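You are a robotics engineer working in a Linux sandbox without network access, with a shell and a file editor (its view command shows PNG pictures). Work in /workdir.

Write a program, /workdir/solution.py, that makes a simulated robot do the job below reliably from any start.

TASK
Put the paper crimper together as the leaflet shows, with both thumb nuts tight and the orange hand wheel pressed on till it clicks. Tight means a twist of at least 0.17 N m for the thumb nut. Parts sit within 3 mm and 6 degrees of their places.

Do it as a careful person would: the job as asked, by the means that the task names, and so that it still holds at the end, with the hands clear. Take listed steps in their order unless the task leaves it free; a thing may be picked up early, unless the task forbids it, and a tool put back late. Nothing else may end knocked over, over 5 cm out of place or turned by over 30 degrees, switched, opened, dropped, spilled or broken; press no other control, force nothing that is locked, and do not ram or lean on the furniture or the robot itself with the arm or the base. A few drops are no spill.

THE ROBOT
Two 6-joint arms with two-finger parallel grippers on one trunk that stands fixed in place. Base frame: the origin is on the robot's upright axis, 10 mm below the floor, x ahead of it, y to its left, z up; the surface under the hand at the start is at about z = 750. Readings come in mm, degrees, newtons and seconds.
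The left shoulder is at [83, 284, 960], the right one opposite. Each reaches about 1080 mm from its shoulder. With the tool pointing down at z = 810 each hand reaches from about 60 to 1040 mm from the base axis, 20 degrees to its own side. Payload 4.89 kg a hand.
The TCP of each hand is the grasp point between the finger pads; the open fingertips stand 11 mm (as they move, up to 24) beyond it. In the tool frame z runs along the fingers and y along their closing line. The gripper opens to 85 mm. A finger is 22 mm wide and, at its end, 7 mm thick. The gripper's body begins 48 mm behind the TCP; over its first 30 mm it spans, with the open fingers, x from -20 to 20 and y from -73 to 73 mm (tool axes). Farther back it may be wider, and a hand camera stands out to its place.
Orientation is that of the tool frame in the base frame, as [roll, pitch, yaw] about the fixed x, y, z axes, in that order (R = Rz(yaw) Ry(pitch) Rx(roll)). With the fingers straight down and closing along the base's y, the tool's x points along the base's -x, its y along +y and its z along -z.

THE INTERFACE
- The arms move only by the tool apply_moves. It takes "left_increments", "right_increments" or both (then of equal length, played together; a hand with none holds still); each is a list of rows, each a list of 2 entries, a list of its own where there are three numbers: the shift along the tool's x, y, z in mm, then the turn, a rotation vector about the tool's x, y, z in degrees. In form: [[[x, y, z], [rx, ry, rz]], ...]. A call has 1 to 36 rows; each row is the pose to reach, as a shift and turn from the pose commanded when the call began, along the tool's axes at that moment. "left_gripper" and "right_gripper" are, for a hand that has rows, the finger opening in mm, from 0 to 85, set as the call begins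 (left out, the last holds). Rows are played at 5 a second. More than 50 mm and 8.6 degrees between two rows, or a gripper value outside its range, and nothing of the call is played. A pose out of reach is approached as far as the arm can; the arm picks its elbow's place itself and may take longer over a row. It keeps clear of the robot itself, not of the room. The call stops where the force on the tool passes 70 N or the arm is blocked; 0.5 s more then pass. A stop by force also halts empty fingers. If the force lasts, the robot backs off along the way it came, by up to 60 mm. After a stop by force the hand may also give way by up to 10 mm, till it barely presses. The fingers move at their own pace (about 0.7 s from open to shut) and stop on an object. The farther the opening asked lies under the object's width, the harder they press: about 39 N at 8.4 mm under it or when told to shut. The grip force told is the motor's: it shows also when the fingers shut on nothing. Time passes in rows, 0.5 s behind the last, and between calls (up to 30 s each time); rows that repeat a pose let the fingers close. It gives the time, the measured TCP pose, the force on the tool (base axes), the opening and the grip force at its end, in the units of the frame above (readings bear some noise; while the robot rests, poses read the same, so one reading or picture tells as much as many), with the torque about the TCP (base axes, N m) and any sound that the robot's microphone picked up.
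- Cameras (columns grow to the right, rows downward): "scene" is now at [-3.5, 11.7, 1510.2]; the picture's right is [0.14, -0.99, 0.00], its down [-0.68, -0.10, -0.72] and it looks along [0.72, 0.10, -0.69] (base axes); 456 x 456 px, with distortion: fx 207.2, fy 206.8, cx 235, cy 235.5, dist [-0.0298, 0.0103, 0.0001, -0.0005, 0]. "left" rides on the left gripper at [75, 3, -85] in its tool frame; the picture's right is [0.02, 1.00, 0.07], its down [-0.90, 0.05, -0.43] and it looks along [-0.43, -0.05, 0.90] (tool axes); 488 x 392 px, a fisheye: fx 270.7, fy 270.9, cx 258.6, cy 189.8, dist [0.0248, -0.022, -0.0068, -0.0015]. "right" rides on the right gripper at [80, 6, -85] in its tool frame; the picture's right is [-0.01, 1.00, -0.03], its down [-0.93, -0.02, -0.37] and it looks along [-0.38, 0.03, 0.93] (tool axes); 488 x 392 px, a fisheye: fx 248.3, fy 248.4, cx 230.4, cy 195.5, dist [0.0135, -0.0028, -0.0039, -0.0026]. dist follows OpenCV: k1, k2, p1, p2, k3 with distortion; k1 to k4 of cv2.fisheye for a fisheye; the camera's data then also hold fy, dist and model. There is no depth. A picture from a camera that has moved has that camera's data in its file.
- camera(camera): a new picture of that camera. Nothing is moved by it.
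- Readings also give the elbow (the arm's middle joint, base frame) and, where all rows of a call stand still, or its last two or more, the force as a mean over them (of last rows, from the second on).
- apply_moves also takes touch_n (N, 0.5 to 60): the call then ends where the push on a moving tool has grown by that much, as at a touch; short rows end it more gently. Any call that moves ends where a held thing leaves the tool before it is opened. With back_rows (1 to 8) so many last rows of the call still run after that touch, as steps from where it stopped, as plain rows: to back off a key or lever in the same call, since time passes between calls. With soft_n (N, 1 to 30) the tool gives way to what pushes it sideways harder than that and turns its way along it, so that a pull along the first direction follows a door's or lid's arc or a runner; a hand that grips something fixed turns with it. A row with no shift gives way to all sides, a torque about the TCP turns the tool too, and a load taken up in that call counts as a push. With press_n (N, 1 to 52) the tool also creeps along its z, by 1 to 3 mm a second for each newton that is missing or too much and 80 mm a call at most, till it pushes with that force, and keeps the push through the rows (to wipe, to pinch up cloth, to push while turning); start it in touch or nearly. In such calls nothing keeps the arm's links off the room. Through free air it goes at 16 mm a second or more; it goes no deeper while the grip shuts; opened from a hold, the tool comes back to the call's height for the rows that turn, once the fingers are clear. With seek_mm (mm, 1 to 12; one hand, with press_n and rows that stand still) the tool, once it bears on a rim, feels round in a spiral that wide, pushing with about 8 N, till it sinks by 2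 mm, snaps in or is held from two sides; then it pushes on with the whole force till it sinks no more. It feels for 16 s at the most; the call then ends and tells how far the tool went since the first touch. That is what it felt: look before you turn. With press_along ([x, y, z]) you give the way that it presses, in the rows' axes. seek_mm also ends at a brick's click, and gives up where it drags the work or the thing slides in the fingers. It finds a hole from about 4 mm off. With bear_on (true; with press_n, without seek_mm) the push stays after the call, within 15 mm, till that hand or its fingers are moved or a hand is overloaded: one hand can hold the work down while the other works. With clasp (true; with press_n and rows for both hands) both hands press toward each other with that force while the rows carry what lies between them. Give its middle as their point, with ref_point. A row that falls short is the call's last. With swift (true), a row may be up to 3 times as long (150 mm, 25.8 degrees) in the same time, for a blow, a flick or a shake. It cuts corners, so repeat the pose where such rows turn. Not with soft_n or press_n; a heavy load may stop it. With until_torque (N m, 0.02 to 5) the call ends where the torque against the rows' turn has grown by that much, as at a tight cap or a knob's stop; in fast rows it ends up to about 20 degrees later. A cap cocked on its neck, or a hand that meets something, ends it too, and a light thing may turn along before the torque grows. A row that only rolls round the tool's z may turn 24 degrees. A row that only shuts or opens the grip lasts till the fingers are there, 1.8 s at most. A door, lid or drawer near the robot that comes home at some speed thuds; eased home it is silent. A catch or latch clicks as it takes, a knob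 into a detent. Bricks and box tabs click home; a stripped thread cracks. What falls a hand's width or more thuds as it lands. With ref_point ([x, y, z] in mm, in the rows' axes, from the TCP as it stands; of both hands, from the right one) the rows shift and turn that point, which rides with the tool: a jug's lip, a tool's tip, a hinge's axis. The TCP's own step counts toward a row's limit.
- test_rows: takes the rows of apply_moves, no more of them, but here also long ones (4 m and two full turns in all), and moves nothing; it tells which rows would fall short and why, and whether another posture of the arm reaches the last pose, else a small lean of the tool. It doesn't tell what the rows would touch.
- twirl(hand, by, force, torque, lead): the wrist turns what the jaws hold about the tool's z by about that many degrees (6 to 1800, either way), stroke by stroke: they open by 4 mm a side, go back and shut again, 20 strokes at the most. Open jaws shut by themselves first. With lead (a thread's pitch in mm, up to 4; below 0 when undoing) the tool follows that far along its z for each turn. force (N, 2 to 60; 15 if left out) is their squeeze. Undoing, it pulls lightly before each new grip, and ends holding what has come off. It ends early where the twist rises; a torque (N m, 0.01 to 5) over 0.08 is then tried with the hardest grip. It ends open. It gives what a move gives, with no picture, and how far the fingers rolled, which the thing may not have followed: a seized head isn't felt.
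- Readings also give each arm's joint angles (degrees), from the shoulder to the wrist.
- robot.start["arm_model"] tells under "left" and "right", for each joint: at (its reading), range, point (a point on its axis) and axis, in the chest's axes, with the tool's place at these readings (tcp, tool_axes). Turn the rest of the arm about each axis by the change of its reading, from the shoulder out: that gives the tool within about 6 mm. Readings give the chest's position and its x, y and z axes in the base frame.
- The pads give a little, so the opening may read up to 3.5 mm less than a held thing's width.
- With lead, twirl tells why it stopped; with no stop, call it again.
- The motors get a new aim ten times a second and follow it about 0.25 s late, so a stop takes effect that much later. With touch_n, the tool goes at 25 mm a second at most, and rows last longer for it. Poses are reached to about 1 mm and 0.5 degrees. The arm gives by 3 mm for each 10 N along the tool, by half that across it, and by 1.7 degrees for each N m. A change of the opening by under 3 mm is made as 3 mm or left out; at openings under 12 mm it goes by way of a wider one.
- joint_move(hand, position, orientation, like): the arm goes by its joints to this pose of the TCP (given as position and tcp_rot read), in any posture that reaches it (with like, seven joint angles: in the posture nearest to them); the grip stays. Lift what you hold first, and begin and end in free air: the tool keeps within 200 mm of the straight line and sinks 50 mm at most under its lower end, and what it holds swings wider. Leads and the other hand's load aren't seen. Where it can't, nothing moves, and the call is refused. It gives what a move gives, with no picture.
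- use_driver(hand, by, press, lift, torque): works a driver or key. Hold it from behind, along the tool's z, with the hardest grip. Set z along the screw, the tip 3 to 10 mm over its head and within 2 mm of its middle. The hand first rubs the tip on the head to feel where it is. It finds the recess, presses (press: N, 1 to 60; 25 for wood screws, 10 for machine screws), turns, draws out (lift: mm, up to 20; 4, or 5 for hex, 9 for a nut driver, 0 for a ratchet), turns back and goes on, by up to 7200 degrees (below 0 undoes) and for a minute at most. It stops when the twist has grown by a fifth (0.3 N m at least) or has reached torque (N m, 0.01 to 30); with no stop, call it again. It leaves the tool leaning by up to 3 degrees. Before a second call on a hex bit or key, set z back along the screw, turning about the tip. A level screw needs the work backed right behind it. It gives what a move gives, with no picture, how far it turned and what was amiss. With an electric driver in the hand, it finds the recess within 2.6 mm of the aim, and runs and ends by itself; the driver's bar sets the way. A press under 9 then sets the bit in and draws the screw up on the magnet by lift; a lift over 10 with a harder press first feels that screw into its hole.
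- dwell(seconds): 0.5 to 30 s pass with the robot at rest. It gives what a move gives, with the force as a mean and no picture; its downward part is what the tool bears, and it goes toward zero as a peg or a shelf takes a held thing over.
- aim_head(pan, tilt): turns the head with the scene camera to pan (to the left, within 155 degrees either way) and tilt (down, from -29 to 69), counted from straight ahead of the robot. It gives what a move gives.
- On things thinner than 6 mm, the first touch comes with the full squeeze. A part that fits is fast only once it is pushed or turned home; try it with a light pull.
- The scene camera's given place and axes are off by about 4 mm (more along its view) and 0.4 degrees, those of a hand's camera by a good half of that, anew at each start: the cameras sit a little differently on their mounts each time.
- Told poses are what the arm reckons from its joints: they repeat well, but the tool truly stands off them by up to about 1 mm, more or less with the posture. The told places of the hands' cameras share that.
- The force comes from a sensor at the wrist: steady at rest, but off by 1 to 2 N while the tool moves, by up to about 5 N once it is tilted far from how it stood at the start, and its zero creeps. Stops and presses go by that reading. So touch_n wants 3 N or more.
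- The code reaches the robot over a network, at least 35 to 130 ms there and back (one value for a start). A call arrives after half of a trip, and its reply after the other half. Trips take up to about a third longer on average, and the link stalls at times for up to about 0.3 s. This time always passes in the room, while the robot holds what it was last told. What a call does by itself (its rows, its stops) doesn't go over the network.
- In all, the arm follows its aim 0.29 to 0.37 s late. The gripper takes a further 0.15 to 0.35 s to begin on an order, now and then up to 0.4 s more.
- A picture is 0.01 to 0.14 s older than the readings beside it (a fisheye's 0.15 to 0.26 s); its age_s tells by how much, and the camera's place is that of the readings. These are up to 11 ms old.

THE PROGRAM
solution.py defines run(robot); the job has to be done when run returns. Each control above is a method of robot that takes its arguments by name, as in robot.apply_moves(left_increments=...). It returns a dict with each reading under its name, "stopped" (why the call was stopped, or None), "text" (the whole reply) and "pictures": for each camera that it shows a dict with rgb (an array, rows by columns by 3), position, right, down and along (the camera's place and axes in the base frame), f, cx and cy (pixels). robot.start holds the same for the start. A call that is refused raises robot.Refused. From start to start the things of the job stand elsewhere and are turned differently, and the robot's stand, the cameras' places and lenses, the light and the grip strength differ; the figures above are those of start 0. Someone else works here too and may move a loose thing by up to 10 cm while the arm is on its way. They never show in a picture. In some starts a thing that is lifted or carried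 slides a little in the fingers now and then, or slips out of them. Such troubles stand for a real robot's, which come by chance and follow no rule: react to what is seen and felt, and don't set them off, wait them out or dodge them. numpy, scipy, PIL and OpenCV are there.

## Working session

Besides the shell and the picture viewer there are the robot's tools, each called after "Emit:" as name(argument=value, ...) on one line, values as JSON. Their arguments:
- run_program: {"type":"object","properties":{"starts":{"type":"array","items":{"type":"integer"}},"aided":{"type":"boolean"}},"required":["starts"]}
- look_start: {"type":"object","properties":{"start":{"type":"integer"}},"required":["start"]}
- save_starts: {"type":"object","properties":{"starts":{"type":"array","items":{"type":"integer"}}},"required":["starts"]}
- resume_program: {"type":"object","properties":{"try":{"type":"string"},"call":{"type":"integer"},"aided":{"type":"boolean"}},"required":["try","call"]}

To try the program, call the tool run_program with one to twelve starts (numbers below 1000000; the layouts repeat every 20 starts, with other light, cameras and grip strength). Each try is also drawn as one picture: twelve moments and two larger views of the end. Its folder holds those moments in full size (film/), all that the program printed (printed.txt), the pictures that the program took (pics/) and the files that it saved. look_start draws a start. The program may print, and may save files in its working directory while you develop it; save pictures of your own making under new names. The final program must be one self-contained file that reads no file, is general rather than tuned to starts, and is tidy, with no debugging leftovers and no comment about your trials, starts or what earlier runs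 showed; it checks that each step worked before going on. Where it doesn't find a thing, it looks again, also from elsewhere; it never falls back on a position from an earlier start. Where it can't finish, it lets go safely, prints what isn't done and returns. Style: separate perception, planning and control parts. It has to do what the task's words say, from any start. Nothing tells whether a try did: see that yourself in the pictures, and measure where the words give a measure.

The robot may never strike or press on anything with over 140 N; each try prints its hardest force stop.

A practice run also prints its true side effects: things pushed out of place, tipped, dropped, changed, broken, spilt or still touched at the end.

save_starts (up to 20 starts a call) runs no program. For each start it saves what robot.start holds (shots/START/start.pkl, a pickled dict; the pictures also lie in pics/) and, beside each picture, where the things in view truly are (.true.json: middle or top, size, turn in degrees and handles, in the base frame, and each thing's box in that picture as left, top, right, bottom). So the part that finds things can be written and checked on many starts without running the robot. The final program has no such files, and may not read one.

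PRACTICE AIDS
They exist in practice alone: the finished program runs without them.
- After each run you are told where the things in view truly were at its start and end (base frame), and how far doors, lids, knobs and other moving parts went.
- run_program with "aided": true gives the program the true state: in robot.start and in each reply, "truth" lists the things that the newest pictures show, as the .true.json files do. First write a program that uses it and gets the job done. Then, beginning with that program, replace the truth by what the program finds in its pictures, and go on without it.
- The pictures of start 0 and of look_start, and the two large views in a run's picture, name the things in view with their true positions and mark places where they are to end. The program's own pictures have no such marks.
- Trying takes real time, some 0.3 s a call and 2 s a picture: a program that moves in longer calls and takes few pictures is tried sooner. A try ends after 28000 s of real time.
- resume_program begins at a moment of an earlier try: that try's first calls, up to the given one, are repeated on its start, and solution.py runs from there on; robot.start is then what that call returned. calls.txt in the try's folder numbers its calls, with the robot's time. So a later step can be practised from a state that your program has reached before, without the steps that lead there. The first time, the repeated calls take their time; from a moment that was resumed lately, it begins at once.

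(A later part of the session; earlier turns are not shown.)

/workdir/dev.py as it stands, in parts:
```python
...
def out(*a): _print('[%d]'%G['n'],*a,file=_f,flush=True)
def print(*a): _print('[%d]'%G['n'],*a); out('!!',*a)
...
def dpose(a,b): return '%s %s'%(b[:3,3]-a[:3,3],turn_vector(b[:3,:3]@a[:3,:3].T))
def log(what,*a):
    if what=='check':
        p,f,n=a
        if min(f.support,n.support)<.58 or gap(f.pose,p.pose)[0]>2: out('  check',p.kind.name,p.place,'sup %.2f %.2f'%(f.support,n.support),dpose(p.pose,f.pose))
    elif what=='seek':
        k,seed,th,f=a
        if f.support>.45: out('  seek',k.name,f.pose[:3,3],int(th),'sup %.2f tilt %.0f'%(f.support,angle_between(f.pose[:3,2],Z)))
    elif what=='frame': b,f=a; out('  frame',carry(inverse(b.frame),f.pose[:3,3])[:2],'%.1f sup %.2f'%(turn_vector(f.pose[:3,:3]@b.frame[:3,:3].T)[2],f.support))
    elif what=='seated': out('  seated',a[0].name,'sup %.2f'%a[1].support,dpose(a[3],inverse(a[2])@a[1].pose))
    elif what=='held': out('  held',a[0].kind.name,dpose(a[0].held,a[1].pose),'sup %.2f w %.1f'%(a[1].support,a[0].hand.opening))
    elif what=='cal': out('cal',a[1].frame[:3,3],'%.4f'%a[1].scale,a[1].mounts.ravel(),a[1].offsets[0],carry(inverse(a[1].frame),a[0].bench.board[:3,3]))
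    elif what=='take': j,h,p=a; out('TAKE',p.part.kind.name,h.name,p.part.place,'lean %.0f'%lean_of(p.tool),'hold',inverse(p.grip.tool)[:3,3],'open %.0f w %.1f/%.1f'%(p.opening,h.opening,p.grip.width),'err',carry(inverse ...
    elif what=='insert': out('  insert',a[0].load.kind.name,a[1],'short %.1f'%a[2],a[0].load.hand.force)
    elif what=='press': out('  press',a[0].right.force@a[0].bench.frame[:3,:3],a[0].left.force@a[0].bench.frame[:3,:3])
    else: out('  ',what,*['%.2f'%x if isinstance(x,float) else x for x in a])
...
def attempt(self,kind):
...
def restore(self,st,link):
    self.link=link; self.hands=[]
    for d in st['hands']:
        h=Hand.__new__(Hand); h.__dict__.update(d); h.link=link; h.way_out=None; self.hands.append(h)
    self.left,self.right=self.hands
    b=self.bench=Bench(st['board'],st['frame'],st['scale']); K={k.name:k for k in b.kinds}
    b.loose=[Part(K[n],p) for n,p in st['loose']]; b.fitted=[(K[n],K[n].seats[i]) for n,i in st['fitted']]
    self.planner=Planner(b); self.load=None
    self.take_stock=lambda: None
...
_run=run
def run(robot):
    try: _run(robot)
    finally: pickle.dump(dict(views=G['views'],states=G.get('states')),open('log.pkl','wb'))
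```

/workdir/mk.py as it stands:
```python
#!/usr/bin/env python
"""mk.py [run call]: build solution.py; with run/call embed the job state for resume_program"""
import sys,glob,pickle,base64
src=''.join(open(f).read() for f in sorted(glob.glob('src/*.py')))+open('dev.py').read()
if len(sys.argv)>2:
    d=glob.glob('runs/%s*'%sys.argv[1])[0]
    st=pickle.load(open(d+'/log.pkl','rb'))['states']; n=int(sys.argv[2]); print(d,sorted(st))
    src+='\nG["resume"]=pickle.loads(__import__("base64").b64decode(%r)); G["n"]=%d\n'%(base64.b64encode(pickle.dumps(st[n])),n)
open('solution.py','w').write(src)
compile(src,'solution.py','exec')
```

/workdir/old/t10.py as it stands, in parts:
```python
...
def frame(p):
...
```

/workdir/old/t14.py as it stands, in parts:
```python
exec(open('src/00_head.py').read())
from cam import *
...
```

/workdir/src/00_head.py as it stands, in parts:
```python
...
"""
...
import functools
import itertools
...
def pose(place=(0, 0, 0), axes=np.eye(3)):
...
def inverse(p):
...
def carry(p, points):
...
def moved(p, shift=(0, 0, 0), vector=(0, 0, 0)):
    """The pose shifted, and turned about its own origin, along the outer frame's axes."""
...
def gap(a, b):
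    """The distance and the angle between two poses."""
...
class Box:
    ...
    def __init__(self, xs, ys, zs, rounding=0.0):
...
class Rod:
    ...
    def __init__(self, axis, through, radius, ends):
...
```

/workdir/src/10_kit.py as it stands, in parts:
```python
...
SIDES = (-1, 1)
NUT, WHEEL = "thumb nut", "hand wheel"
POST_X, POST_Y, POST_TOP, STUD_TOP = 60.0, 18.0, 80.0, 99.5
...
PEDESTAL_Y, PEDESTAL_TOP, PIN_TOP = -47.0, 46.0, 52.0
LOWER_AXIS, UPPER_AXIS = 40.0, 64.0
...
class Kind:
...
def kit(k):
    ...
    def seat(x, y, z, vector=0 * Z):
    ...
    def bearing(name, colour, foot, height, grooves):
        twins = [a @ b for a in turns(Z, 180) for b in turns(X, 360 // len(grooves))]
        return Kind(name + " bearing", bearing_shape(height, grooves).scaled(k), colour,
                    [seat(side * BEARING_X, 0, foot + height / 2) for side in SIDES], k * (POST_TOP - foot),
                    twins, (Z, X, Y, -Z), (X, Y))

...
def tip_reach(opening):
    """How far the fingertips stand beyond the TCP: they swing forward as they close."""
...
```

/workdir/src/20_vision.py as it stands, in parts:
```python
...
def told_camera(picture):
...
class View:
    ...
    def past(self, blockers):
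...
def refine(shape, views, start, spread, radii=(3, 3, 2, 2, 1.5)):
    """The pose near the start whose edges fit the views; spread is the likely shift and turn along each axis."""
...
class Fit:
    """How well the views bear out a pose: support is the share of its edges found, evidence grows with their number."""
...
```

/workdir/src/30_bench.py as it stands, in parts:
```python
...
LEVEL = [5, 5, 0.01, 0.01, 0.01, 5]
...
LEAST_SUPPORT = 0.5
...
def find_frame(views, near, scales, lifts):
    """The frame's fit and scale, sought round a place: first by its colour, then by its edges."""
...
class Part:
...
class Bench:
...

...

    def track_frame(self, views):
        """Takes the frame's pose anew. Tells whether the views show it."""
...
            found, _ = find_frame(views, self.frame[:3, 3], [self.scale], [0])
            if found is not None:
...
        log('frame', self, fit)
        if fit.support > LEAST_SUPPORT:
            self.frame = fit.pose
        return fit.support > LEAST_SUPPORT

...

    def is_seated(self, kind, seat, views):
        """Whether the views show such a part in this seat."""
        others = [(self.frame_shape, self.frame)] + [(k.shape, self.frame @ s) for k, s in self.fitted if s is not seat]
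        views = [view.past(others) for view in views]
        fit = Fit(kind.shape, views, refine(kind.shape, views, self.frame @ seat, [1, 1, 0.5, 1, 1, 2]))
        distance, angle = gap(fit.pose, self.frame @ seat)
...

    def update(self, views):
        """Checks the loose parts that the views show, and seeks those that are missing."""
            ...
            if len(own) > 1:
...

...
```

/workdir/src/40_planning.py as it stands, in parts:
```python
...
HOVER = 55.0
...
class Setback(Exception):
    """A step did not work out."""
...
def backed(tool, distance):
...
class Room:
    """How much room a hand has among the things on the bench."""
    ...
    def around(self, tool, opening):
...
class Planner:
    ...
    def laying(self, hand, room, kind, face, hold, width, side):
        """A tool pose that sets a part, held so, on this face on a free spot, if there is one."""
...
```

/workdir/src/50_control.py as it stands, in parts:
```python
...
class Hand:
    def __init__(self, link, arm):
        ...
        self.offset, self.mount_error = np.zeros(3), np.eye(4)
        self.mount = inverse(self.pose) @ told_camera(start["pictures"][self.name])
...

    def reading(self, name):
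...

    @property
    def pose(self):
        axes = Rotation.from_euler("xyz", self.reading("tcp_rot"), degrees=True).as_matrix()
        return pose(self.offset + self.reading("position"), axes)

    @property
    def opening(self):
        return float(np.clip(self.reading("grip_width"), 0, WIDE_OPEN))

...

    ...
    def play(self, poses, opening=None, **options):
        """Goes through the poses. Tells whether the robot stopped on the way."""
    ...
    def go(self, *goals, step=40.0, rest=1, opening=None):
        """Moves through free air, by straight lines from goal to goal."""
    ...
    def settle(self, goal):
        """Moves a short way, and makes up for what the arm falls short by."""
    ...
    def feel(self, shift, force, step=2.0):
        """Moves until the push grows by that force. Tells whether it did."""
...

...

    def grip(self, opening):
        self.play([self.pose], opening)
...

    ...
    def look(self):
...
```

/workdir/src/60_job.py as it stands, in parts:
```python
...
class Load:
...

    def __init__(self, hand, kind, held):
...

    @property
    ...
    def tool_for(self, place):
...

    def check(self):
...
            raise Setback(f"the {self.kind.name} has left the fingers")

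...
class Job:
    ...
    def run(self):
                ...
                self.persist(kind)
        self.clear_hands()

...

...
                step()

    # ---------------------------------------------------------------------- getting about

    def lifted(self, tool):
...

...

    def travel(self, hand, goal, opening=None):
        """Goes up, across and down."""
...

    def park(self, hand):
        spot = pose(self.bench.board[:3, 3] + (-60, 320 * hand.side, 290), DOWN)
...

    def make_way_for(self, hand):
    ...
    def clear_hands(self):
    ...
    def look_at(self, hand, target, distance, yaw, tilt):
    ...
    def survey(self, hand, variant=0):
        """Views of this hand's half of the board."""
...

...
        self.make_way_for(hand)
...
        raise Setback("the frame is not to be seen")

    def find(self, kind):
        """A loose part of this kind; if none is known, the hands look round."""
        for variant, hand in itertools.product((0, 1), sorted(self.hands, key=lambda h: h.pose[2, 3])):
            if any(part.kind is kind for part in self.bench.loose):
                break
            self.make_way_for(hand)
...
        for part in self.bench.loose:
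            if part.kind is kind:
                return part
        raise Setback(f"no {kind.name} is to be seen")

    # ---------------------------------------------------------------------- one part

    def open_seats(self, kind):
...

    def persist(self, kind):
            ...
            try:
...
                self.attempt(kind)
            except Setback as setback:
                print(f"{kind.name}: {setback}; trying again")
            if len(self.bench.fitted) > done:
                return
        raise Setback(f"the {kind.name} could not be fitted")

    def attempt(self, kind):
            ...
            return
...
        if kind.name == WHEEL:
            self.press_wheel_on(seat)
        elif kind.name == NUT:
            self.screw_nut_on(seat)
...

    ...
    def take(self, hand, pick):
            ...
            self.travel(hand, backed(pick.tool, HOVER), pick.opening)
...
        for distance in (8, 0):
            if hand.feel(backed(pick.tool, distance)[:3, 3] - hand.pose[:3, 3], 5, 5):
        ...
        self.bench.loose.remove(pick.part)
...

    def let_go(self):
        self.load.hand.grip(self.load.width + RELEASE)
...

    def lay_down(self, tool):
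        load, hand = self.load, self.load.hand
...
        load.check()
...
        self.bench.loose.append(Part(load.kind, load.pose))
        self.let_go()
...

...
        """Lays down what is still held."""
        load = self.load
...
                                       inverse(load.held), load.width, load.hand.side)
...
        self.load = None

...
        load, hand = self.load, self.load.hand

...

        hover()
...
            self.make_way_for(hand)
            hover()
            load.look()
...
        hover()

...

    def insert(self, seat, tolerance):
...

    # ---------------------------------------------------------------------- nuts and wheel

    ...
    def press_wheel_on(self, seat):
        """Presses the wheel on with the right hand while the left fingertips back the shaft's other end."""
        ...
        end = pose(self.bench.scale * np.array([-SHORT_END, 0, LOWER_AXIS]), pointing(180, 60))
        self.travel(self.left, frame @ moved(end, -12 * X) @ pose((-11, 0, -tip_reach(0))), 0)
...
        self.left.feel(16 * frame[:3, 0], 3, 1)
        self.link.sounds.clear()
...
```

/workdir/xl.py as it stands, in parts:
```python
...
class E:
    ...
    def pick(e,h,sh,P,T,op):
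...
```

View /workdir/o.png

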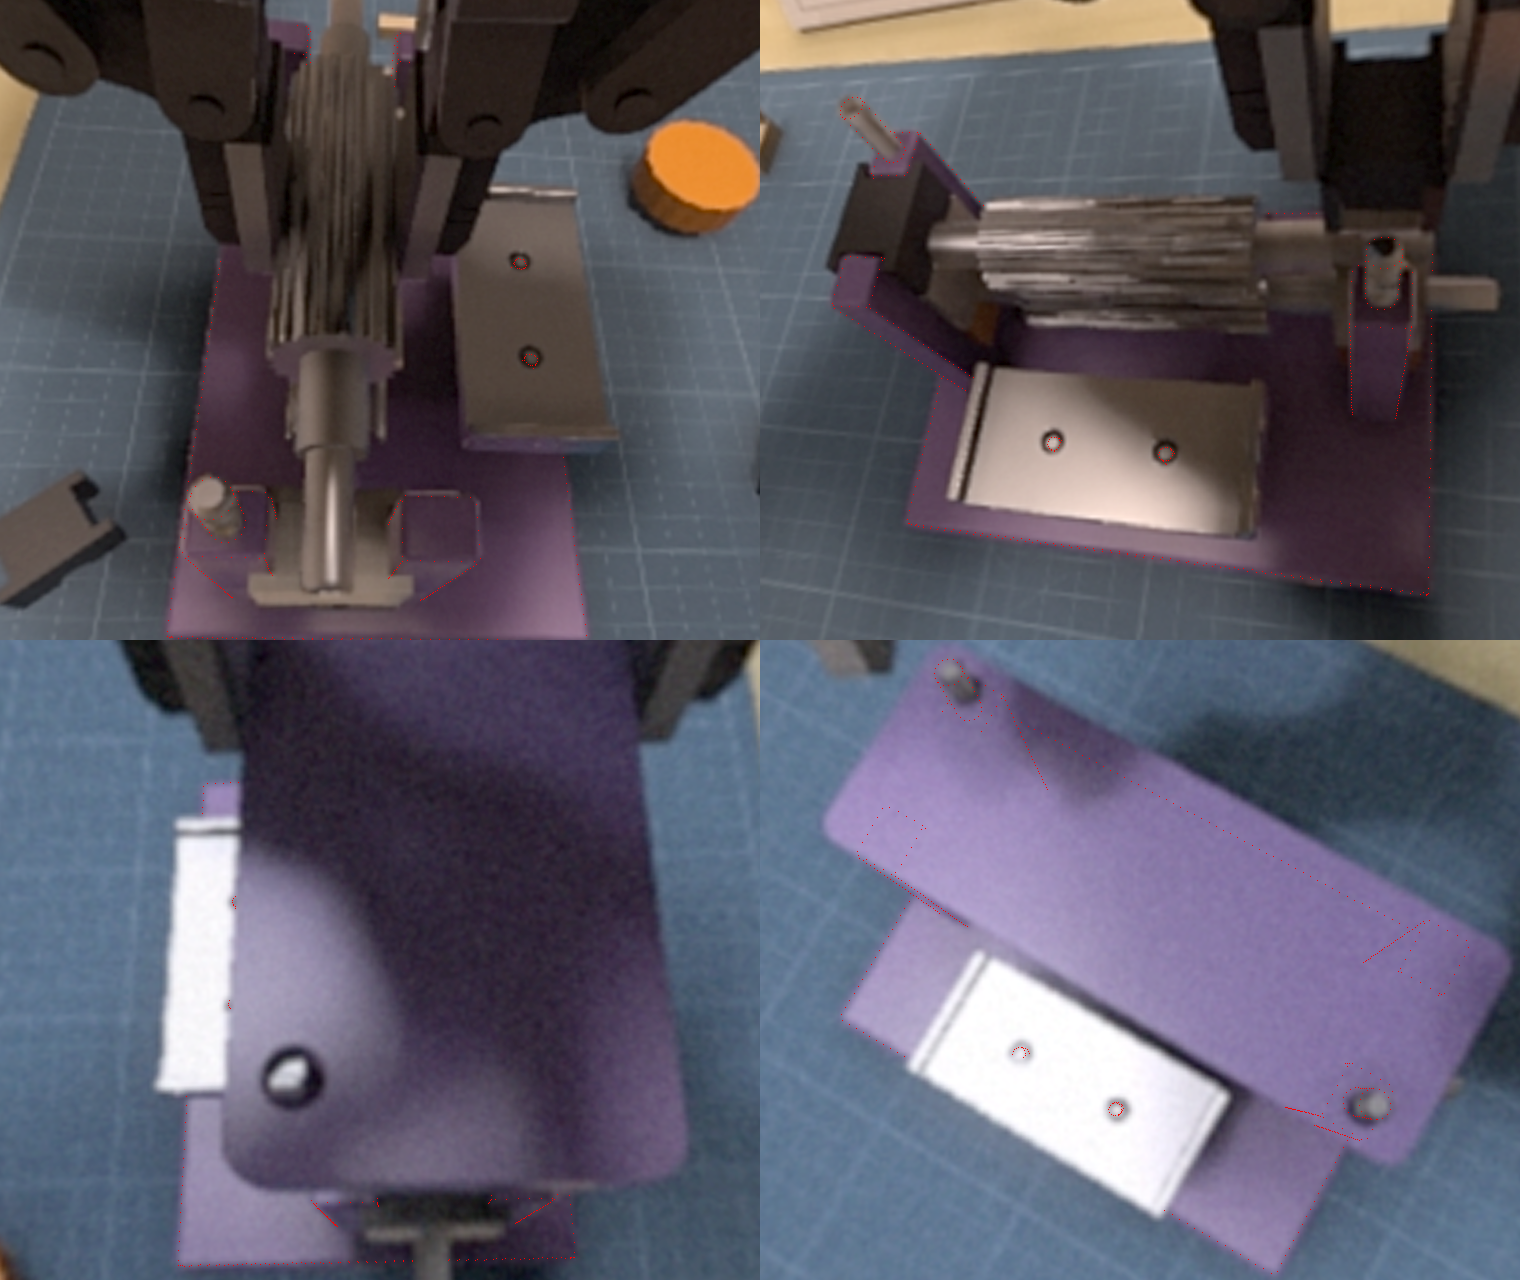

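```bash
cd /workdir && python - <<'EOF'
s=open('src/30_bench.py').read()
a=s.index('    def track_frame(self, views):'); b=s.index('    def update(self, views):')
s=s[:a]+'''    def _frame_fit(self, views, start, radii):
        views = [view.past((kind.shape, start @ seat) for kind, seat in self.fitted) for view in views]
        return Fit(self.frame_shape, views, refine(self.frame_shape, views, start, LEVEL, radii))

    def track_frame(self, views):
        """Takes the frame's pose anew. Tells whether the views show it."""
        fit = self._frame_fit(views, self.frame, (5, 3, 2, 2, 1.5))
        if fit.support < 0.6:
            found, _ = find_frame(views, self.frame[:3, 3], [self.scale], [0])
            if found is not None:
                fit = max(fit, self._frame_fit(views, found.pose, (5, 3, 2, 2, 1.5)), key=lambda f: f.support)
        log('frame', self, fit)
        if fit.support > LEAST_SUPPORT:
            self.frame = fit.pose
        return fit.support > LEAST_SUPPORT

    def frame_stands(self, view):
        """Whether the view shows the frame where it was last measured."""
        known, best = (self._frame_fit([view], self.frame, radii).support for radii in ((), (5, 3, 2, 1.5)))
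        log('stands', known, best)
        return known > max(0.75 * best, 0.42)

    def is_seated(self, kind, seat, views):
        """Whether the views show such a part in this seat."""
        others = [(self.frame_shape, self.frame)] + [(k.shape, self.frame @ s) for k, s in self.fitted if s is not seat]
        views = [view.past(others) for view in views]
        fit = Fit(kind.shape, views, refine(kind.shape, views, self.frame @ seat, [1, 1, 0.5, 1, 1, 2]))
        distance, angle = gap(fit.pose, self.frame @ seat)
        log('seated', kind, fit, self.frame, seat)
        return fit.support > 0.55 and distance < 2.5 and angle < 5

'''+s[b:]
open('src/30_bench.py','w').write(s)

s=open('src/50_control.py').read()
s=s.replace('''        self.mount = inverse(self.pose) @ told_camera(start["pictures"][self.name])
''','''        self.mount = inverse(self.pose) @ told_camera(start["pictures"][self.name])
        self.way_out = None  # where to go first when the hand is next called away
''')
s=s.replace('''    def grip(self, opening):''','''    def seek(self, way):
        """Bears on lightly and feels round in a small spiral till what is held sinks in."""
        self.play([self.pose] * 2, press_n=8, seek_mm=3, press_along=(way @ self.pose[:3, :3]).tolist())

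    def grip(self, opening):''')
open('src/50_control.py','w').write(s)

s=open('src/60_job.py').read()
s=s.replace('''    def __init__(self, hand, kind, held):
        self.hand, self.kind, self.held, self.width = hand, kind, held, hand.opening
''','''    def __init__(self, hand, kind, held):
        self.hand, self.kind, self.held = hand, kind, held
        self.width, self.origin = hand.opening, hand.pose
''')
s=s.replace('''    def check(self):
        if self.hand.opening < self.width - 3:
''','''    @property
    def lost(self):
        return self.hand.opening < 4

    def check(self):
        if self.lost:
''')
a=s.index('    def travel(self, hand, goal'); b=s.index('    def park(self, hand):')
s=s[:a]+'''    def rise(self, hand):
        """Draws the hand out from among the things and up."""
        stops, hand.way_out = [] if hand.way_out is None else [hand.way_out], None
        if stops or gap(hand.pose, self.lifted(hand.pose))[0] > 5:
            hand.go(*stops, self.lifted((stops or [hand.pose])[0]), step=25)

    def travel(self, hand, goal, opening=None):
        """Goes up, across and down."""
        self.rise(hand)
        hand.go(self.lifted(goal), goal, opening=opening)

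'''+s[b:]
a=s.index('    def find(self, kind):'); b=s.index('    # ---------------------------------------------------------------------- one part')
s=s[:a]+'''    def view_frame(self, hand):
        """Measures the frame anew, from two sides. Gives the views."""
        self.make_way_for(hand)
        for distance in (215, 320, 215):
            middle = carry(self.bench.frame, (0, -10, 45))
            views = [self.look_at(hand, middle, distance, yaw, 0) for yaw in (-55, 55)]
            if self.bench.track_frame(views) and np.linalg.norm(carry(self.bench.frame, (0, -10, 45)) - middle) < 20:
                return views
        raise Setback("the frame is not to be seen")

    def find(self, kind):
        """A loose part of this kind; if none is known, the hands look round."""
        for variant, hand in itertools.product((0, 1), sorted(self.hands, key=lambda h: h.pose[2, 3])):
            if any(part.kind is kind for part in self.bench.loose):
                break
            self.make_way_for(hand)
            self.bench.update(self.survey(hand, variant) + self.view_frame(hand))
        for part in self.bench.loose:
            if part.kind is kind:
                return part
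        raise Setback(f"no {kind.name} is to be seen")

'''+s[b:]
s=s.replace('''            try:
                self.attempt(kind)
            except Setback as setback:
                print(f"{kind.name}: {setback}; trying again")
                self.recover()
''','''            try:
                self.free_hands()
                self.attempt(kind)
            except Setback as setback:
                print(f"{kind.name}: {setback}; trying again")
''')
s=s.replace('''        hand.go(backed(pick.tool, HOVER - 15), opening=pick.opening)
''','''        hand.way_out = backed(pick.tool, HOVER - 15)
        hand.go(hand.way_out, opening=pick.opening)
''')
s=s.replace('''        hand.go(moved(hand.pose, 20 * Z), step=10)

    def let_go''','''        hand.way_out = moved(hand.pose, 12 * Z)

    def let_go''')
a=s.index('    def lay_down(self, tool):'); b=s.index('    # ---------------------------------------------------------------------- nuts and wheel')
s=s[:a]+'''    def lay_down(self, tool):
        load, hand = self.load, self.load.hand
        self.travel(hand, moved(tool, 45 * Z))
        load.check()
        hand.feel(-35 * Z, 5, 5) or hand.feel(-15 * Z, 4)
        self.bench.loose.append(Part(load.kind, load.pose))
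        self.let_go()
        hand.way_out = backed(hand.pose, 30)

    def free_hands(self):
        """Lays down what is still held."""
        load = self.load
        if load is not None and not load.lost:
            tool = self.planner.laying(load.hand, Room(self.bench), load.kind, load.kind.faces[0],
                                       inverse(load.held), load.width, load.hand.side)
            self.lay_down(load.origin if tool is None else tool)
        self.load = None

    def line_up(self, seat):
        """Holds the part high over the way into its seat, sure of how it sits in the fingers and of the frame."""
        load, hand = self.load, self.load.hand

        def hover():
            self.travel(hand, self.lifted(self.before(seat, load.kind.lead + 20)))

        hover()
        if not self.bench.frame_stands(load.look()):
            self.view_frame(self.hands[1 - hand.arm])
            self.make_way_for(hand)
            hover()
            load.look()
        if Room(self.bench).around(self.before(seat, 0), load.width) < 0:
            raise Setback("it has slid too far in the fingers")
        hover()

    def before(self, seat, distance):
        """The tool pose that holds the part that far before its seat."""
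        return self.load.tool_for(self.bench.frame @ moved(seat, -distance * self.load.kind.way))

    def insert(self, seat, tolerance):
        """Brings the held part to its seat, or so near it; where it is held up, it feels round and starts anew."""
        load, hand, kind = self.load, self.load.hand, self.load.kind
        way = self.bench.frame[:3, :3] @ kind.way
        across = np.array([np.cross(Y, kind.way), Y])
        hand.way_out = self.before(seat, kind.lead + 14)
        hand.feel(hand.way_out[:3, 3] - hand.pose[:3, 3], 6, 5)
        for nudge in ((0, 0), (1, 0), (-1, 0), (0, 1), (0, -1)):
            load.look()
            aim = moved(seat, 0.8 * np.array(nudge) @ across)
            hand.settle(self.before(aim, kind.lead + 4))
            short = self.push_toward(self.before(aim, 0), way, tolerance)
            log('insert', self, nudge, short)
            if short >= tolerance:
                hand.seek(way)
                load.check()
                short = (self.before(aim, 0) - hand.pose)[:3, 3] @ way
                log('insert', self, carry(inverse(self.bench.frame), load.pose[:3, 3]) - seat[:3, 3], short)
            if short < tolerance:
                return
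            hand.go(moved(hand.pose, min(short - kind.lead - 8, 0) * way), step=5)
        raise Setback("it does not go into its seat")

    def push_toward(self, tool, way, tolerance):
        """Pushes lightly for as long as the part gets on. Tells how far short of that tool pose it ends."""
        hand = self.load.hand
        short = (tool - hand.pose)[:3, 3] @ way
        while True:
            hand.feel((short + 3) * way, 4)
            self.load.check()
            hand.play([moved(hand.pose, 1.5 * way)] * 2)
            before, short = short, (tool - hand.pose)[:3, 3] @ way
            if short < tolerance or short > before - 0.7:
                return short

    def confirm(self, hand, kind, seat):
        """Draws the hand back, and sees that the part sits in its seat."""
        self.bench.fitted.append((kind, seat))
        for looking in (hand, self.hands[1 - hand.arm]):
            if self.bench.is_seated(kind, seat, self.view_frame(looking)):
                return
        self.bench.fitted.pop()
        raise Setback("it is not seen in its seat")

'''+s[b:]
s=s.replace('''            return
        if kind.name == WHEEL:
            self.press_wheel_on(seat)''','''            return
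        self.line_up(seat)
        if kind.name == WHEEL:
            self.press_wheel_on(seat)''')
s=s.replace('''        self.travel(self.right, self.lifted(self.load.tool_for(frame @ moved(seat, 30 * X))))
        self.travel(self.left, frame @ moved(end, -12 * X) @ pose((-11, 0, -tip_reach(0))), 0)
''','''        self.travel(self.left, frame @ moved(end, -12 * X) @ pose((-11, 0, -tip_reach(0))), 0)
        self.left.way_out = moved(self.left.pose, -10 * frame[:3, 0])
''')
a=s.index('    # ---------------------------------------------------------------------- after a setback')
s=s[:a].rstrip()+'''


def run(robot):
    job = Job(robot)
    try:
        job.run()
    except Setback as setback:
        print(f"Not finished: {setback}. Still to be fitted: {job.still_to_do()}.")
        job.give_up()
'''
s=s.replace('''        self.clear_hands()

    # ---------------------------------------------------------------------- getting about
''','''        self.clear_hands()

    def still_to_do(self):
        if self.bench is None:
            return "all parts"
        return ", ".join(kind.name for kind in self.bench.kinds for _ in self.open_seats(kind)) or "nothing"

    def give_up(self):
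        for step in (self.free_hands, self.clear_hands) if self.bench else ():
            with contextlib.suppress(Setback):
                step()

    # ---------------------------------------------------------------------- getting about
''')
open('src/60_job.py','w').write(s)
s=open('src/00_head.py').read()
s=s.replace('import functools','import contextlib\nimport functools')
open('src/00_head.py','w').write(s)
s=open('dev.py').read()
s=s.replace("""out('  seated',a[0].name,'sup %.2f d %.1f a %.1f'%(a[1].support,a[2],a[3]))""","""out('  seated',a[0].name,'sup %.2f'%a[1].support,dpose(a[3],inverse(a[2])@a[1].pose))""")
s=s.replace("h.link=link;","h.link=link; h.way_out=None;")
open('dev.py','w').write(s)
s=open('src/10_kit.py').read()
s=s.replace("[seat(side * POST_X, 0, foot + height / 2) for side in SIDES]","[seat(side * BEARING_X, 0, foot + height / 2) for side in SIDES]")
s=s.replace("PEDESTAL_Y, PEDESTAL_TOP, PIN_TOP =","BEARING_X = POST_X + 0.4  # outward within their play, to leave room for the rollers' collars\nPEDESTAL_Y, PEDESTAL_TOP, PIN_TOP =")
open('src/10_kit.py','w').write(s)
EOF
python mk.py 020 201
```

```text
runs/020_start0 [126, 151, 176, 201, 258, 283, 308, 362, 405, 448, 491, 534, 577, 620, 663]
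```

Emit:
run_program(starts=[0])

```text
start 0: the program ran to its end; ended at 1220 s after 514 calls; force stops 0; side effects: none; picture: runs/021_start0/film.png
truly, at the start (base frame, mm): brass bearing middle [504.0, 306.0, 768.0], turned 89.0 degrees; brass bearing middle [450.0, 8.0, 768.0], turned 163.0 degrees; white bearing middle [499.0, 165.0, 773.0], turned -143.0 degrees; white bearing middle [440.0, 115.0, 773.0], turned -56.0 degrees; black bearing middle [467.0, 74.0, 769.0], turned -26.0 degrees; black bearing middle [672.0, 114.0, 769.0], turned -48.0 degrees; long roller middle [595.0, 271.0, 776.0], turned 4.0 degrees; short roller middle [661.0, 283.0, 772.0], turned -25.0 degrees; crimper bridge middle [689.0, -156.0, 772.0], turned -84.0 degrees; feed plate middle [596.0, -120.0, 773.0], turned -89.0 degrees; hand wheel middle [489.0, -26.0, 771.0], turned -61.0 degrees; thumb nut middle [538.0, -70.0, 768.0], turned 70.0 degrees; thumb nut middle [532.0, -145.0, 768.0], turned -26.0 degrees; crimper frame middle [593.0, 60.0, 808.0], turned -86.0 degrees; blue project board middle [569.0, 58.0, 764.0], turned -86.0 degrees; leaflet middle [861.0, 76.0, 883.0], turned -81.0 degrees
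truly, at the end (base frame, mm): brass bearing middle [504.0, 306.0, 768.0], turned 89.0 degrees; brass bearing middle [450.0, 8.0, 768.0], turned 163.0 degrees; white bearing middle [499.0, 165.0, 773.0], turned -143.0 degrees; white bearing middle [440.0, 115.0, 773.0], turned -56.0 degrees; black bearing middle [467.0, 74.0, 769.0], turned -26.0 degrees; black bearing middle [672.0, 114.0, 769.0], turned -48.0 degrees; long roller middle [595.0, 271.0, 776.0], turned 4.0 degrees; short roller middle [613.0, 62.0, 790.0], turned -176.0 degrees; crimper bridge middle [689.0, -156.0, 772.0], turned -84.0 degrees; feed plate middle [596.0, -120.0, 773.0], turned -89.0 degrees; hand wheel middle [489.0, -26.0, 771.0], turned -61.0 degrees; thumb nut middle [538.0, -70.0, 768.0], turned 70.0 degrees; thumb nut middle [532.0, -145.0, 768.0], turned -26.0 degrees; crimper frame middle [593.0, 60.0, 808.0], turned -86.0 degrees; blue project board middle [569.0, 58.0, 764.0], turned -86.0 degrees
[242] short roller: it is not seen in its seat; trying again
[301] short roller: no short roller is to be seen; trying again
[360] short roller: no short roller is to be seen; trying again
[419] short roller: no short roller is to be seen; trying again
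[478] short roller: no short roller is to be seen; trying again
[537] short roller: no short roller is to be seen; trying again
[596] short roller: no short roller is to be seen; trying again
[655] short roller: no short roller is to be seen; trying again
[714] short roller: no short roller is to be seen; trying again
[714] Not finished: the short roller could not be fitted. Still to be fitted: short roller, black bearing, black bearing, bridge, thumb nut, thumb nut, hand wheel.
```

```bash
cd /workdir && python - <<'EOF'
s=open('src/60_job.py').read()
s=s.replace('''            before, short = short, (tool - hand.pose)[:3, 3] @ way
''','''            before, short = short, (tool - hand.pose)[:3, 3] @ way
            if short < -3:
                raise Setback("there is nothing to bear it in its seat")
''')
open('src/60_job.py','w').write(s)
EOF
python mk.py; grep -c 'G\["resume"\]' solution.py
```

```text
0
```

Emit:
run_program(starts=[0,1])

```text
start 0: the program ran to its end; ended at 1177 s after 490 calls; force stops 0; side effects: none; picture: runs/022_start0/film.png
truly, at the start (base frame, mm): brass bearing middle [504.0, 306.0, 768.0], turned 89.0 degrees; brass bearing middle [450.0, 8.0, 768.0], turned 163.0 degrees; white bearing middle [499.0, 165.0, 773.0], turned -143.0 degrees; white bearing middle [440.0, 115.0, 773.0], turned -56.0 degrees; black bearing middle [467.0, 74.0, 769.0], turned -26.0 degrees; black bearing middle [672.0, 114.0, 769.0], turned -48.0 degrees; long roller middle [595.0, 271.0, 776.0], turned 4.0 degrees; short roller middle [661.0, 283.0, 772.0], turned -25.0 degrees; crimper bridge middle [689.0, -156.0, 772.0], turned -84.0 degrees; feed plate middle [596.0, -120.0, 773.0], turned -89.0 degrees; hand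 wheel middle [489.0, -26.0, 771.0], turned -61.0 degrees; thumb nut middle [538.0, -70.0, 768.0], turned 70.0 degrees; thumb nut middle [532.0, -145.0, 768.0], turned -26.0 degrees; crimper frame middle [593.0, 60.0, 808.0], turned -86.0 degrees; blue project board middle [569.0, 58.0, 764.0], turned -86.0 degrees; leaflet middle [861.0, 76.0, 883.0], turned -81.0 degrees
truly, at the end (base frame, mm): brass bearing middle [603.0, 119.0, 792.0], turned 94.0 degrees; white bearing middle [603.0, 119.0, 810.0], turned -86.0 degrees; white bearing middle [610.0, 5.0, 810.0], turned -86.0 degrees; black bearing middle [610.0, 6.0, 829.0], turned -86.0 degrees; long roller middle [607.0, 54.0, 799.0], turned 4.0 degrees; crimper bridge middle [607.0, 62.0, 841.0], turned -86.0 degrees; feed plate middle [561.0, 60.0, 810.0], turned -84.0 degrees; hand wheel middle [611.0, -18.0, 799.0], turned -176.0 degrees; thumb nut middle [592.0, 5.0, 852.0], turned -26.0 degrees; thumb nut middle [619.0, 120.0, 852.0], turned -113.0 degrees; crimper frame middle [593.0, 62.0, 808.0], turned -86.0 degrees; blue project board middle [569.0, 58.0, 764.0], turned -86.0 degrees

start 1: the program ran to its end; ended at 1207 s after 533 calls; force stops 0; side effects: none; picture: runs/022_start1/film.png
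truly, at the start (base frame, mm): brass bearing middle [408.0, -121.0, 756.0], turned -11.0 degrees; brass bearing middle [595.0, 17.0, 756.0], turned -147.0 degrees; white bearing middle [443.0, 209.0, 761.0], turned -28.0 degrees; white bearing middle [616.0, 124.0, 761.0], turned -11.0 degrees; black bearing middle [430.0, 253.0, 757.0], turned 174.0 degrees; black bearing middle [302.0, 4.0, 751.0], turned 127.0 degrees; long roller middle [521.0, 214.0, 765.0], turned -2.0 degrees; short roller middle [588.0, 219.0, 765.0], turned -2.0 degrees; crimper bridge middle [575.0, -209.0, 760.0], turned -109.0 degrees; feed plate middle [479.0, -181.0, 761.0], turned 80.0 degrees; hand wheel middle [374.0, -293.0, 759.0], turned 85.0 degrees; thumb nut middle [417.0, -228.0, 756.0], turned 54.0 degrees; thumb nut middle [399.0, -13.0, 756.0], turned -173.0 degrees; crimper frame middle [496.0, 1.0, 797.0], turned -92.0 degrees; leaflet middle [771.0, -83.0, 871.0], turned -87.0 degrees; blue project board middle [471.0, 2.0, 752.0], turned -92.0 degrees
truly, at the end (base frame, mm): brass bearing middle [507.0, -56.0, 781.0], turned 87.0 degrees; brass bearing middle [513.0, 59.0, 781.0], turned -93.0 degrees; white bearing middle [513.0, 59.0, 799.0], turned -93.0 degrees; white bearing middle [507.0, -56.0, 799.0], turned 87.0 degrees; black bearing middle [513.0, 59.0, 818.0], turned -92.0 degrees; black bearing middle [507.0, -56.0, 818.0], turned 88.0 degrees; long roller middle [510.0, -6.0, 787.0], turned -3.0 degrees; short roller middle [510.0, 1.0, 810.0], turned -3.0 degrees; crimper bridge middle [510.0, 2.0, 830.0], turned -92.0 degrees; feed plate middle [465.0, 4.0, 799.0], turned 87.0 degrees; hand wheel middle [374.0, -293.0, 759.0], turned 85.0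 degrees; thumb nut middle [490.0, -55.0, 841.0], turned 156.0 degrees; thumb nut middle [530.0, 58.0, 841.0], turned -161.0 degrees; crimper frame middle [496.0, 2.0, 797.0], turned -93.0 degrees; blue project board middle [471.0, 2.0, 752.0], turned -92.0 degrees
[117] brass bearing: the fingers did not close on it squarely; trying again
[122] brass bearing: it is not where it was; trying again
[302] black bearing: it is not where it was; trying again
[314] black bearing: the fingers did not close on it squarely; trying again
[315] black bearing: the left hand fell short by 118 mm and 0 degrees; trying again
[327] black bearing: the fingers did not close on it squarely; trying again
[328] black bearing: the left hand fell short by 118 mm and 0 degrees; trying again
[508] hand wheel: the right hand fell short by 87 mm and 0 degrees; trying again
[511] hand wheel: the right hand fell short by 85 mm and 0 degrees; trying again
[514] hand wheel: the right hand fell short by 86 mm and 0 degrees; trying again
[517] hand wheel: the right hand fell short by 86 mm and 0 degrees; trying again
[520] hand wheel: the right hand fell short by 85 mm and 1 degrees; trying again
[523] hand wheel: the right hand fell short by 85 mm and 0 degrees; trying again
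[526] hand wheel: the right hand fell short by 86 mm and 0 degrees; trying again
[529] hand wheel: the right hand fell short by 86 mm and 0 degrees; trying again
[532] hand wheel: the right hand fell short by 86 mm and 0 degrees; trying again
[532] Not finished: the hand wheel could not be fitted. Still to be fitted: hand wheel.
```

```bash
cd /workdir; cut -c1-170 runs/022_start0/dev.txt | grep -v "  seek\|  held\|TAKE" 
```

```text
[50] cal [606.7  60.8 761.1] 0.9465 [-1.2  0.3  0.9  0.   0.3  0.3  0.6  1.6  0.6 -0.  -0.   0.2] [-0.3  0.1 -0. ] [ -0.1 -38.   -0. ]
[50]   frame [0. 0.] -0.0 sup 0.77
[50] ATTEMPT feed plate t 95.5 cpu 16
[62]    stands 0.73 0.77
[70]   insert feed plate (0, 0) short 1.5 [ 0.4 -0.5  3.1]
[77]   frame [-0.   0.3] -0.0 sup 0.73
[77]   seated feed plate sup 0.76 [ 0.5 -0.  -0.2] [0.1 0.4 0.1]
[77] ATTEMPT brass bearing t 151.0 cpu 20
[89]    stands 0.79 0.79
[97]   insert brass bearing (0, 0) short -0.0 [-0.2 -0.2  2.7]
[104]   frame [0.1 0.2] 0.1 sup 0.72
[104]   seated brass bearing sup 0.83 [ 0.4 -0.2 -0.1] [ 0.  -0.4  0.6]
[104] ATTEMPT brass bearing t 202.8 cpu 21
[109]   check short roller [661.  283.3 772.1] sup 0.64 0.89 [-2.6 -2.2  3.5] [-1.5  0.7 -3.2]
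[117]    stands 0.77 0.81
[125]   insert brass bearing (0, 0) short -0.1 [0.9 0.6 3.3]
[132]   frame [-0.3 -0.4] 0.1 sup 0.74
[132]   seated brass bearing sup 0.80 [ 0.4 -0.4 -0.2] [ 0.2 -0.7  0.2]
[132] ATTEMPT long roller t 254.4 cpu 23
[144]    stands 0.73 0.83
[154]   insert long roller (0, 0) short 1.2 [ 1.2 -0.6  3.2]
[161]   frame [-0.1  0.1] -0.0 sup 0.74
[161]   seated long roller sup 0.75 [ 0.1 -0.5 -0.1] [ 0.  -0.3  0.1]
[161] ATTEMPT white bearing t 304.8 cpu 25
[173]    stands 0.78 0.83
[183]   insert white bearing (0, 0) short 0.0 [0.1 0.3 4.8]
[190]   frame [0.1 0.1] 0.0 sup 0.73
[190]   seated white bearing sup 0.75 [ 0.6  0.4 -0.3] [0.1 0.5 0.2]
[190] ATTEMPT white bearing t 356.4 cpu 27
[202]    stands 0.73 0.75
[210]   insert white bearing (0, 0) short -0.1 [-0.4  0.3  4.5]
[217]   frame [-0.1 -0. ] 0.0 sup 0.74
[217]   seated white bearing sup 0.89 [ 0.1 -0.4 -0.2] [ 0.1 -0.1  0.3]
[217] ATTEMPT short roller t 403.8 cpu 28
[221]   check short roller [661.9 283.1 772.1] sup 0.61 0.53 [-0.2 -0.3 -0.6] [ 1.8 -0.8  1.1]
[229]    stands 0.72 0.80
[239]   insert short roller (0, 0) short 4.0 [ 0.3 -0.7  3.1]
[240]    apply_moves 459.1 ['the left tool went since the first touch: [-0.5, -0.2, -2.6]']
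[240]   insert short roller [-0.2 -0.8  1.4] short 1.4 [ 0.2 -0.2  8.1]
[247]   frame [-0.3 -0.7] -1.2 sup 0.75
[247]   seated short roller sup 0.73 [ 0.6  0.1 -0.2] [ 0.  -0.1  0.4]
[247] ATTEMPT black bearing t 471.1 cpu 30
[259]    stands 0.78 0.82
[269]   insert black bearing (0, 0) short -0.3 [ 0.5 -0.3  3.6]
[276]   frame [0.1 0. ] -0.0 sup 0.77
[276]   seated black bearing sup 0.71 [ 0.2  0.3 -0.4] [ 0.  -0.1 -0.4]
[276] ATTEMPT black bearing t 517.5 cpu 31
[288]    stands 0.73 0.74
[298]   insert black bearing (0, 0) short -0.2 [ 0.2 -0.7  3.3]
[305]   frame [-0.   0.1] 0.0 sup 0.76
[305]   seated black bearing sup 0.73 [ 0.2 -0.2 -0.2] [ 0.3 -0.  -0.2]
[305] ATTEMPT bridge t 563.2 cpu 32
[318]    stands 0.70 0.77
[326]   insert bridge (0, 0) short 0.5 [0.6 0.  1.9]
[333]   frame [0.1 0.1] -0.4 sup 0.70
[333]   seated bridge sup 0.73 [0.1 0.6 0.4] [0.5 0.2 0.4]
[333] ATTEMPT thumb nut t 614.4 cpu 35
[345]    stands 0.62 0.62
[355]   insert thumb nut (0, 0) short 5.3 [ 0.5 -0.9  2.5]
[361]    twirl 725.7 ['fingers rolled: 1120.0', 'strokes: 7']
[362]    twirl 800.1 ['fingers rolled: 842.0', 'strokes: 7', 'stopped: the twist at the wrist rose to the torque asked for']
[367]    twist 2.60 0.11 11.20
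[368]    twist 5.50 0.05 13.80
[369]    twist 8.70 0.13 11.40
[370]    twist 11.50 0.24 14.20
[371]    twist 14.50 0.28 13.70
[372]    twist 17.30 0.27 13.10
[373]    twist 20.20 0.38 13.60
[381]   frame [ 1.2 -0.6] 0.9 sup 0.70
[381]   seated thumb nut sup 0.81 [-0.4 -0.2  0.4] [0.1 0.4 0. ]
[381] ATTEMPT thumb nut t 832.2 cpu 36
[393]    stands 0.75 0.76
[403]   insert thumb nut (0, 0) short 10.3 [ 0.5 -0.5  3. ]
[404]    apply_moves 870.8 ['the right tool went since the first touch: [0.1, 1.3, -5.1]', 'stopped in row 2 (right hand): it sank and bears again, or is held from two si
[404]   insert thumb nut [-0.9  0.   5.2] short 5.2 [ 0.5 -0.3  1.4]
[410]    twirl 946.5 ['fingers rolled: 1110.0', 'strokes: 7']
[411]    twirl 1019.6 ['fingers rolled: 842.0', 'strokes: 7', 'stopped: the twist at the wrist rose to the torque asked for']
[416]    twist 2.50 0.15 10.60
[417]    twist 5.60 0.23 11.50
[418]    twist 8.61 0.12 13.30
[419]    twist 11.50 0.29 11.20
[420]    twist 14.40 0.28 11.70
[421]    twist 17.40 0.33 11.50
[422]    twist 20.30 0.32 10.80
[423]    twist 23.20 0.14 13.20
[424]    twist 26.30 0.15 10.90
[425]    twist 29.40 0.31 9.90
[426]    twist 32.20 0.41 8.60
[434]   frame [-0.9  0.1] -0.6 sup 0.70
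[434]   seated thumb nut sup 0.84 [-0.3 -0.4  0.2] [-0.2 -0.1 -0. ]
[434] ATTEMPT hand wheel t 1057.3 cpu 37
[446]    stands 0.49 0.65
[451]   frame [-0.7 -0.2] 0.6 sup 0.78
[468]   insert hand wheel (0, 0) short 10.1 [-0.9 -1.7 -2.1]
[469]    apply_moves 1135.1 ['the right tool went since the first touch: [-1.2, 11.1, -1.8]', 'stopped in row 2 (right hand): it sank and bears again, or is held from two
[469]   insert hand wheel [-0.7 -0.1 -1.5] short -0.7 [-0.7 -1.  -1.6]
[470]   press [ 5.1 -0.7 -1.6] [-2.2 -0.2  2.6]
[471]   press [ 7.7 -0.3 -0.1] [-5.   0.   2.6]
[472]   press [11.1 -3.3  0.7] [-10.9  -0.7   4.2]
[473]   press [16.4 -2.2  0.6] [-14.   -1.1   4.1]
[474]   press [19.4 -2.7  0.4] [-17.1  -1.1   4. ]
[475]   press [22.7 -3.7  3. ] [-19.9  -1.4   6.5]
[476]   press [27.8 -5.1  3.2] [-25.9  -1.8   6.1]
[477]   press [30.9 -5.7  3. ] [-29.   -1.8   5.9]
[478]   press [34.1 -6.1  3.1] [-31.7  -1.7   5.5]
[479]    apply_moves 1148.8 ['heard: snap']
[479]   press [36.2 -4.   5.3] [-37.1  -2.2   8. ]
[489]   frame [-0.3  0.5] -0.3 sup 0.71
[489]   seated hand wheel sup 0.89 [1.3 0.3 0. ] [-0.  -0.7 -0.4]
```

```bash
cd /workdir && cut -c1-260 runs/022_start1/dev.txt | awk -F'[][]' '($2>=105 && $2<=155) || ($2>=296 && $2<=345) || ($2>=505 && $2<=512)'
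```

```text
[105]   frame [-0.5 -0.5] -0.0 sup 0.70
[105]   seated brass bearing sup 0.87 [ 0.8 -0.2 -0.5] [ 0.2 -0.5 -0.4]
[105] ATTEMPT brass bearing t 205.5 cpu 23
[115] TAKE brass bearing right [ 407.9 -120.7  756. ] lean 0 hold [ 0.  0. 21.] open 32 w 0.0/18.2 err [0.  0.  0.3] 
[117] !! brass bearing: the fingers did not close on it squarely; trying again
[117] ATTEMPT brass bearing t 226.3 cpu 24
[122]   check bridge [ 574.3 -209.2  760.1] sup 0.91 0.90 [ 1.4 -0.9 -1.9] [ 0.   0.1 -0.2]
[122]   check brass bearing [ 407.9 -120.7  756. ] sup 0.23 0.28 [ 0.2 -2.2 -3.1] [-0.5 -1.  -1.5]
[122]   seek brass bearing [ 367.2 -198.4  756. ] 0 sup 0.83 tilt 0
[122] !! brass bearing: it is not where it was; trying again
[122] ATTEMPT brass bearing t 238.2 cpu 26
[127]   check bridge [ 575.8 -210.1  758.2] sup 0.90 0.85 [-1.4  1.1  1.8] [0.1 0.4 0.1]
[132] TAKE brass bearing right [ 367.6 -198.5  756. ] lean 0 hold [ 0.  0. 21.] open 32 w 18.0/18.2 err [-0.   0.1 -0.6] 
[135]   held brass bearing [-0.9  0.9 -0. ] [0.  0.  0.1] sup 0.80 w 18.0
[135]    stands 0.68 0.81
[138]   held brass bearing [ 0.5 -0.   0. ] [ 0.   0.1 -0. ] sup 0.81 w 18.0
[145]   insert brass bearing (0, 0) short -0.3 [-0.1 -1.2  3.5]
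[152]   frame [0.5 0.3] -0.1 sup 0.76
[152]   seated brass bearing sup 0.82 [ 0.1 -0.5 -0.2] [-0.  -0.1  0.4]
[152] ATTEMPT long roller t 291.8 cpu 27
[298]   frame [-0.2 -0.1] 0.0 sup 0.70
[298]   seated black bearing sup 0.76 [ 0.4 -0.  -0.3] [ 0.3 -0.1  0.3]
[298] ATTEMPT black bearing t 548.8 cpu 34
[302]   check black bearing [302.4   3.9 751.8] sup 0.17 0.16 [ 0.2 -0.6 -1. ] [-4.2 -4.4  1.4]
[302]   seek black bearing [297.7  11.7 746.6] 1 sup 0.75 tilt 90
[302] !! black bearing: it is not where it was; trying again
[302] ATTEMPT black bearing t 558.2 cpu 38
[308]    apply_moves 574.8 ["left hand out of reach, approached as far as the arm can: row 1 (row 1: the arm would meet the robot's body; short by 7.0 mm and 0.0 degrees)"]
[309]    apply_moves 575.6 ["left hand out of reach, approached as far as the arm can: row 1 (row 1: the arm would meet the robot's body; short by 4.0 mm and 0.0 degrees)"]
[310]    apply_moves 576.5 ["left hand out of reach, approached as far as the arm can: row 1 (row 1: the arm would meet the robot's body; short by 5.0 mm and 0.0 degrees)"]
[312] TAKE black bearing left [297.6  11.7 746.9] lean 45 hold [-0.   0.  24.9] open 43 w 0.0/28.8 err [  0.3   0.5 -46. ] LAY
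[314] !! black bearing: the fingers did not close on it squarely; trying again
[314] ATTEMPT black bearing t 581.9 cpu 44
[315]    apply_moves 588.1 ["left hand out of reach, approached as far as the arm can: row 1 (row 1: the arm would meet the robot's body; short by 6.0 mm and 0.0 degrees)"]
[315] !! black bearing: the left hand fell short by 118 mm and 0 degrees; trying again
[315] ATTEMPT black bearing t 588.1 cpu 50
[321]    apply_moves 607.1 ["left hand out of reach, approached as far as the arm can: row 1 (row 1: the arm would meet the robot's body; short by 6.0 mm and 0.0 degrees)"]
[322]    apply_moves 608.0 ["left hand out of reach, approached as far as the arm can: row 1 (row 1: the arm would meet the robot's body; short by 5.0 mm and 0.0 degrees)"]
[323]    apply_moves 608.9 ["left hand out of reach, approached as far as the arm can: row 1 (row 1: the arm would meet the robot's body; short by 5.0 mm and 0.0 degrees)"]
[325] TAKE black bearing left [297.6  11.7 746.9] lean 45 hold [-0.   0.  24.9] open 43 w 0.0/28.8 err [  0.3   0.4 -45.3] LAY
[327] !! black bearing: the fingers did not close on it squarely; trying again
[327] ATTEMPT black bearing t 614.1 cpu 60
[328]    apply_moves 618.5 ["left hand out of reach, approached as far as the arm can: row 1 (row 1: the arm would meet the robot's body; short by 5.0 mm and 0.0 degrees)"]
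[328] !! black bearing: the left hand fell short by 118 mm and 0 degrees; trying again
[328] ATTEMPT black bearing t 618.5 cpu 63
[338] TAKE black bearing left [297.8  11.7 746.9] lean 30 hold [-4.   0.  24.9] open 38 w 28.8/28.8 err [ 0.3  0.3 -0.2] LAY
[344] ATTEMPT black bearing t 654.1 cpu 70
[505]   frame [-1.4 -0.5] 0.4 sup 0.74
[505]   seated thumb nut sup 0.88 [-0.1 -0.4 -0.3] [-0.3  0.  -0. ]
[505] ATTEMPT hand wheel t 1162.8 cpu 78
[508]    apply_moves 1170.4 ["right hand out of reach, approached as far as the arm can: row 6 (row 6: the arm would meet the robot's body; short by 28.0 mm and 0.0 degrees)"]
[508] !! hand wheel: the right hand fell short by 87 mm and 0 degrees; trying again
[508] ATTEMPT hand wheel t 1170.4 cpu 79
[511]    apply_moves 1174.7 ["right hand out of reach, approached as far as the arm can: row 6 (row 6: the arm would meet the robot's body; short by 26.0 mm and 0.0 degrees)"]
[511] !! hand wheel: the right hand fell short by 85 mm and 0 degrees; trying again
[511] ATTEMPT hand wheel t 1174.7 cpu 79
```

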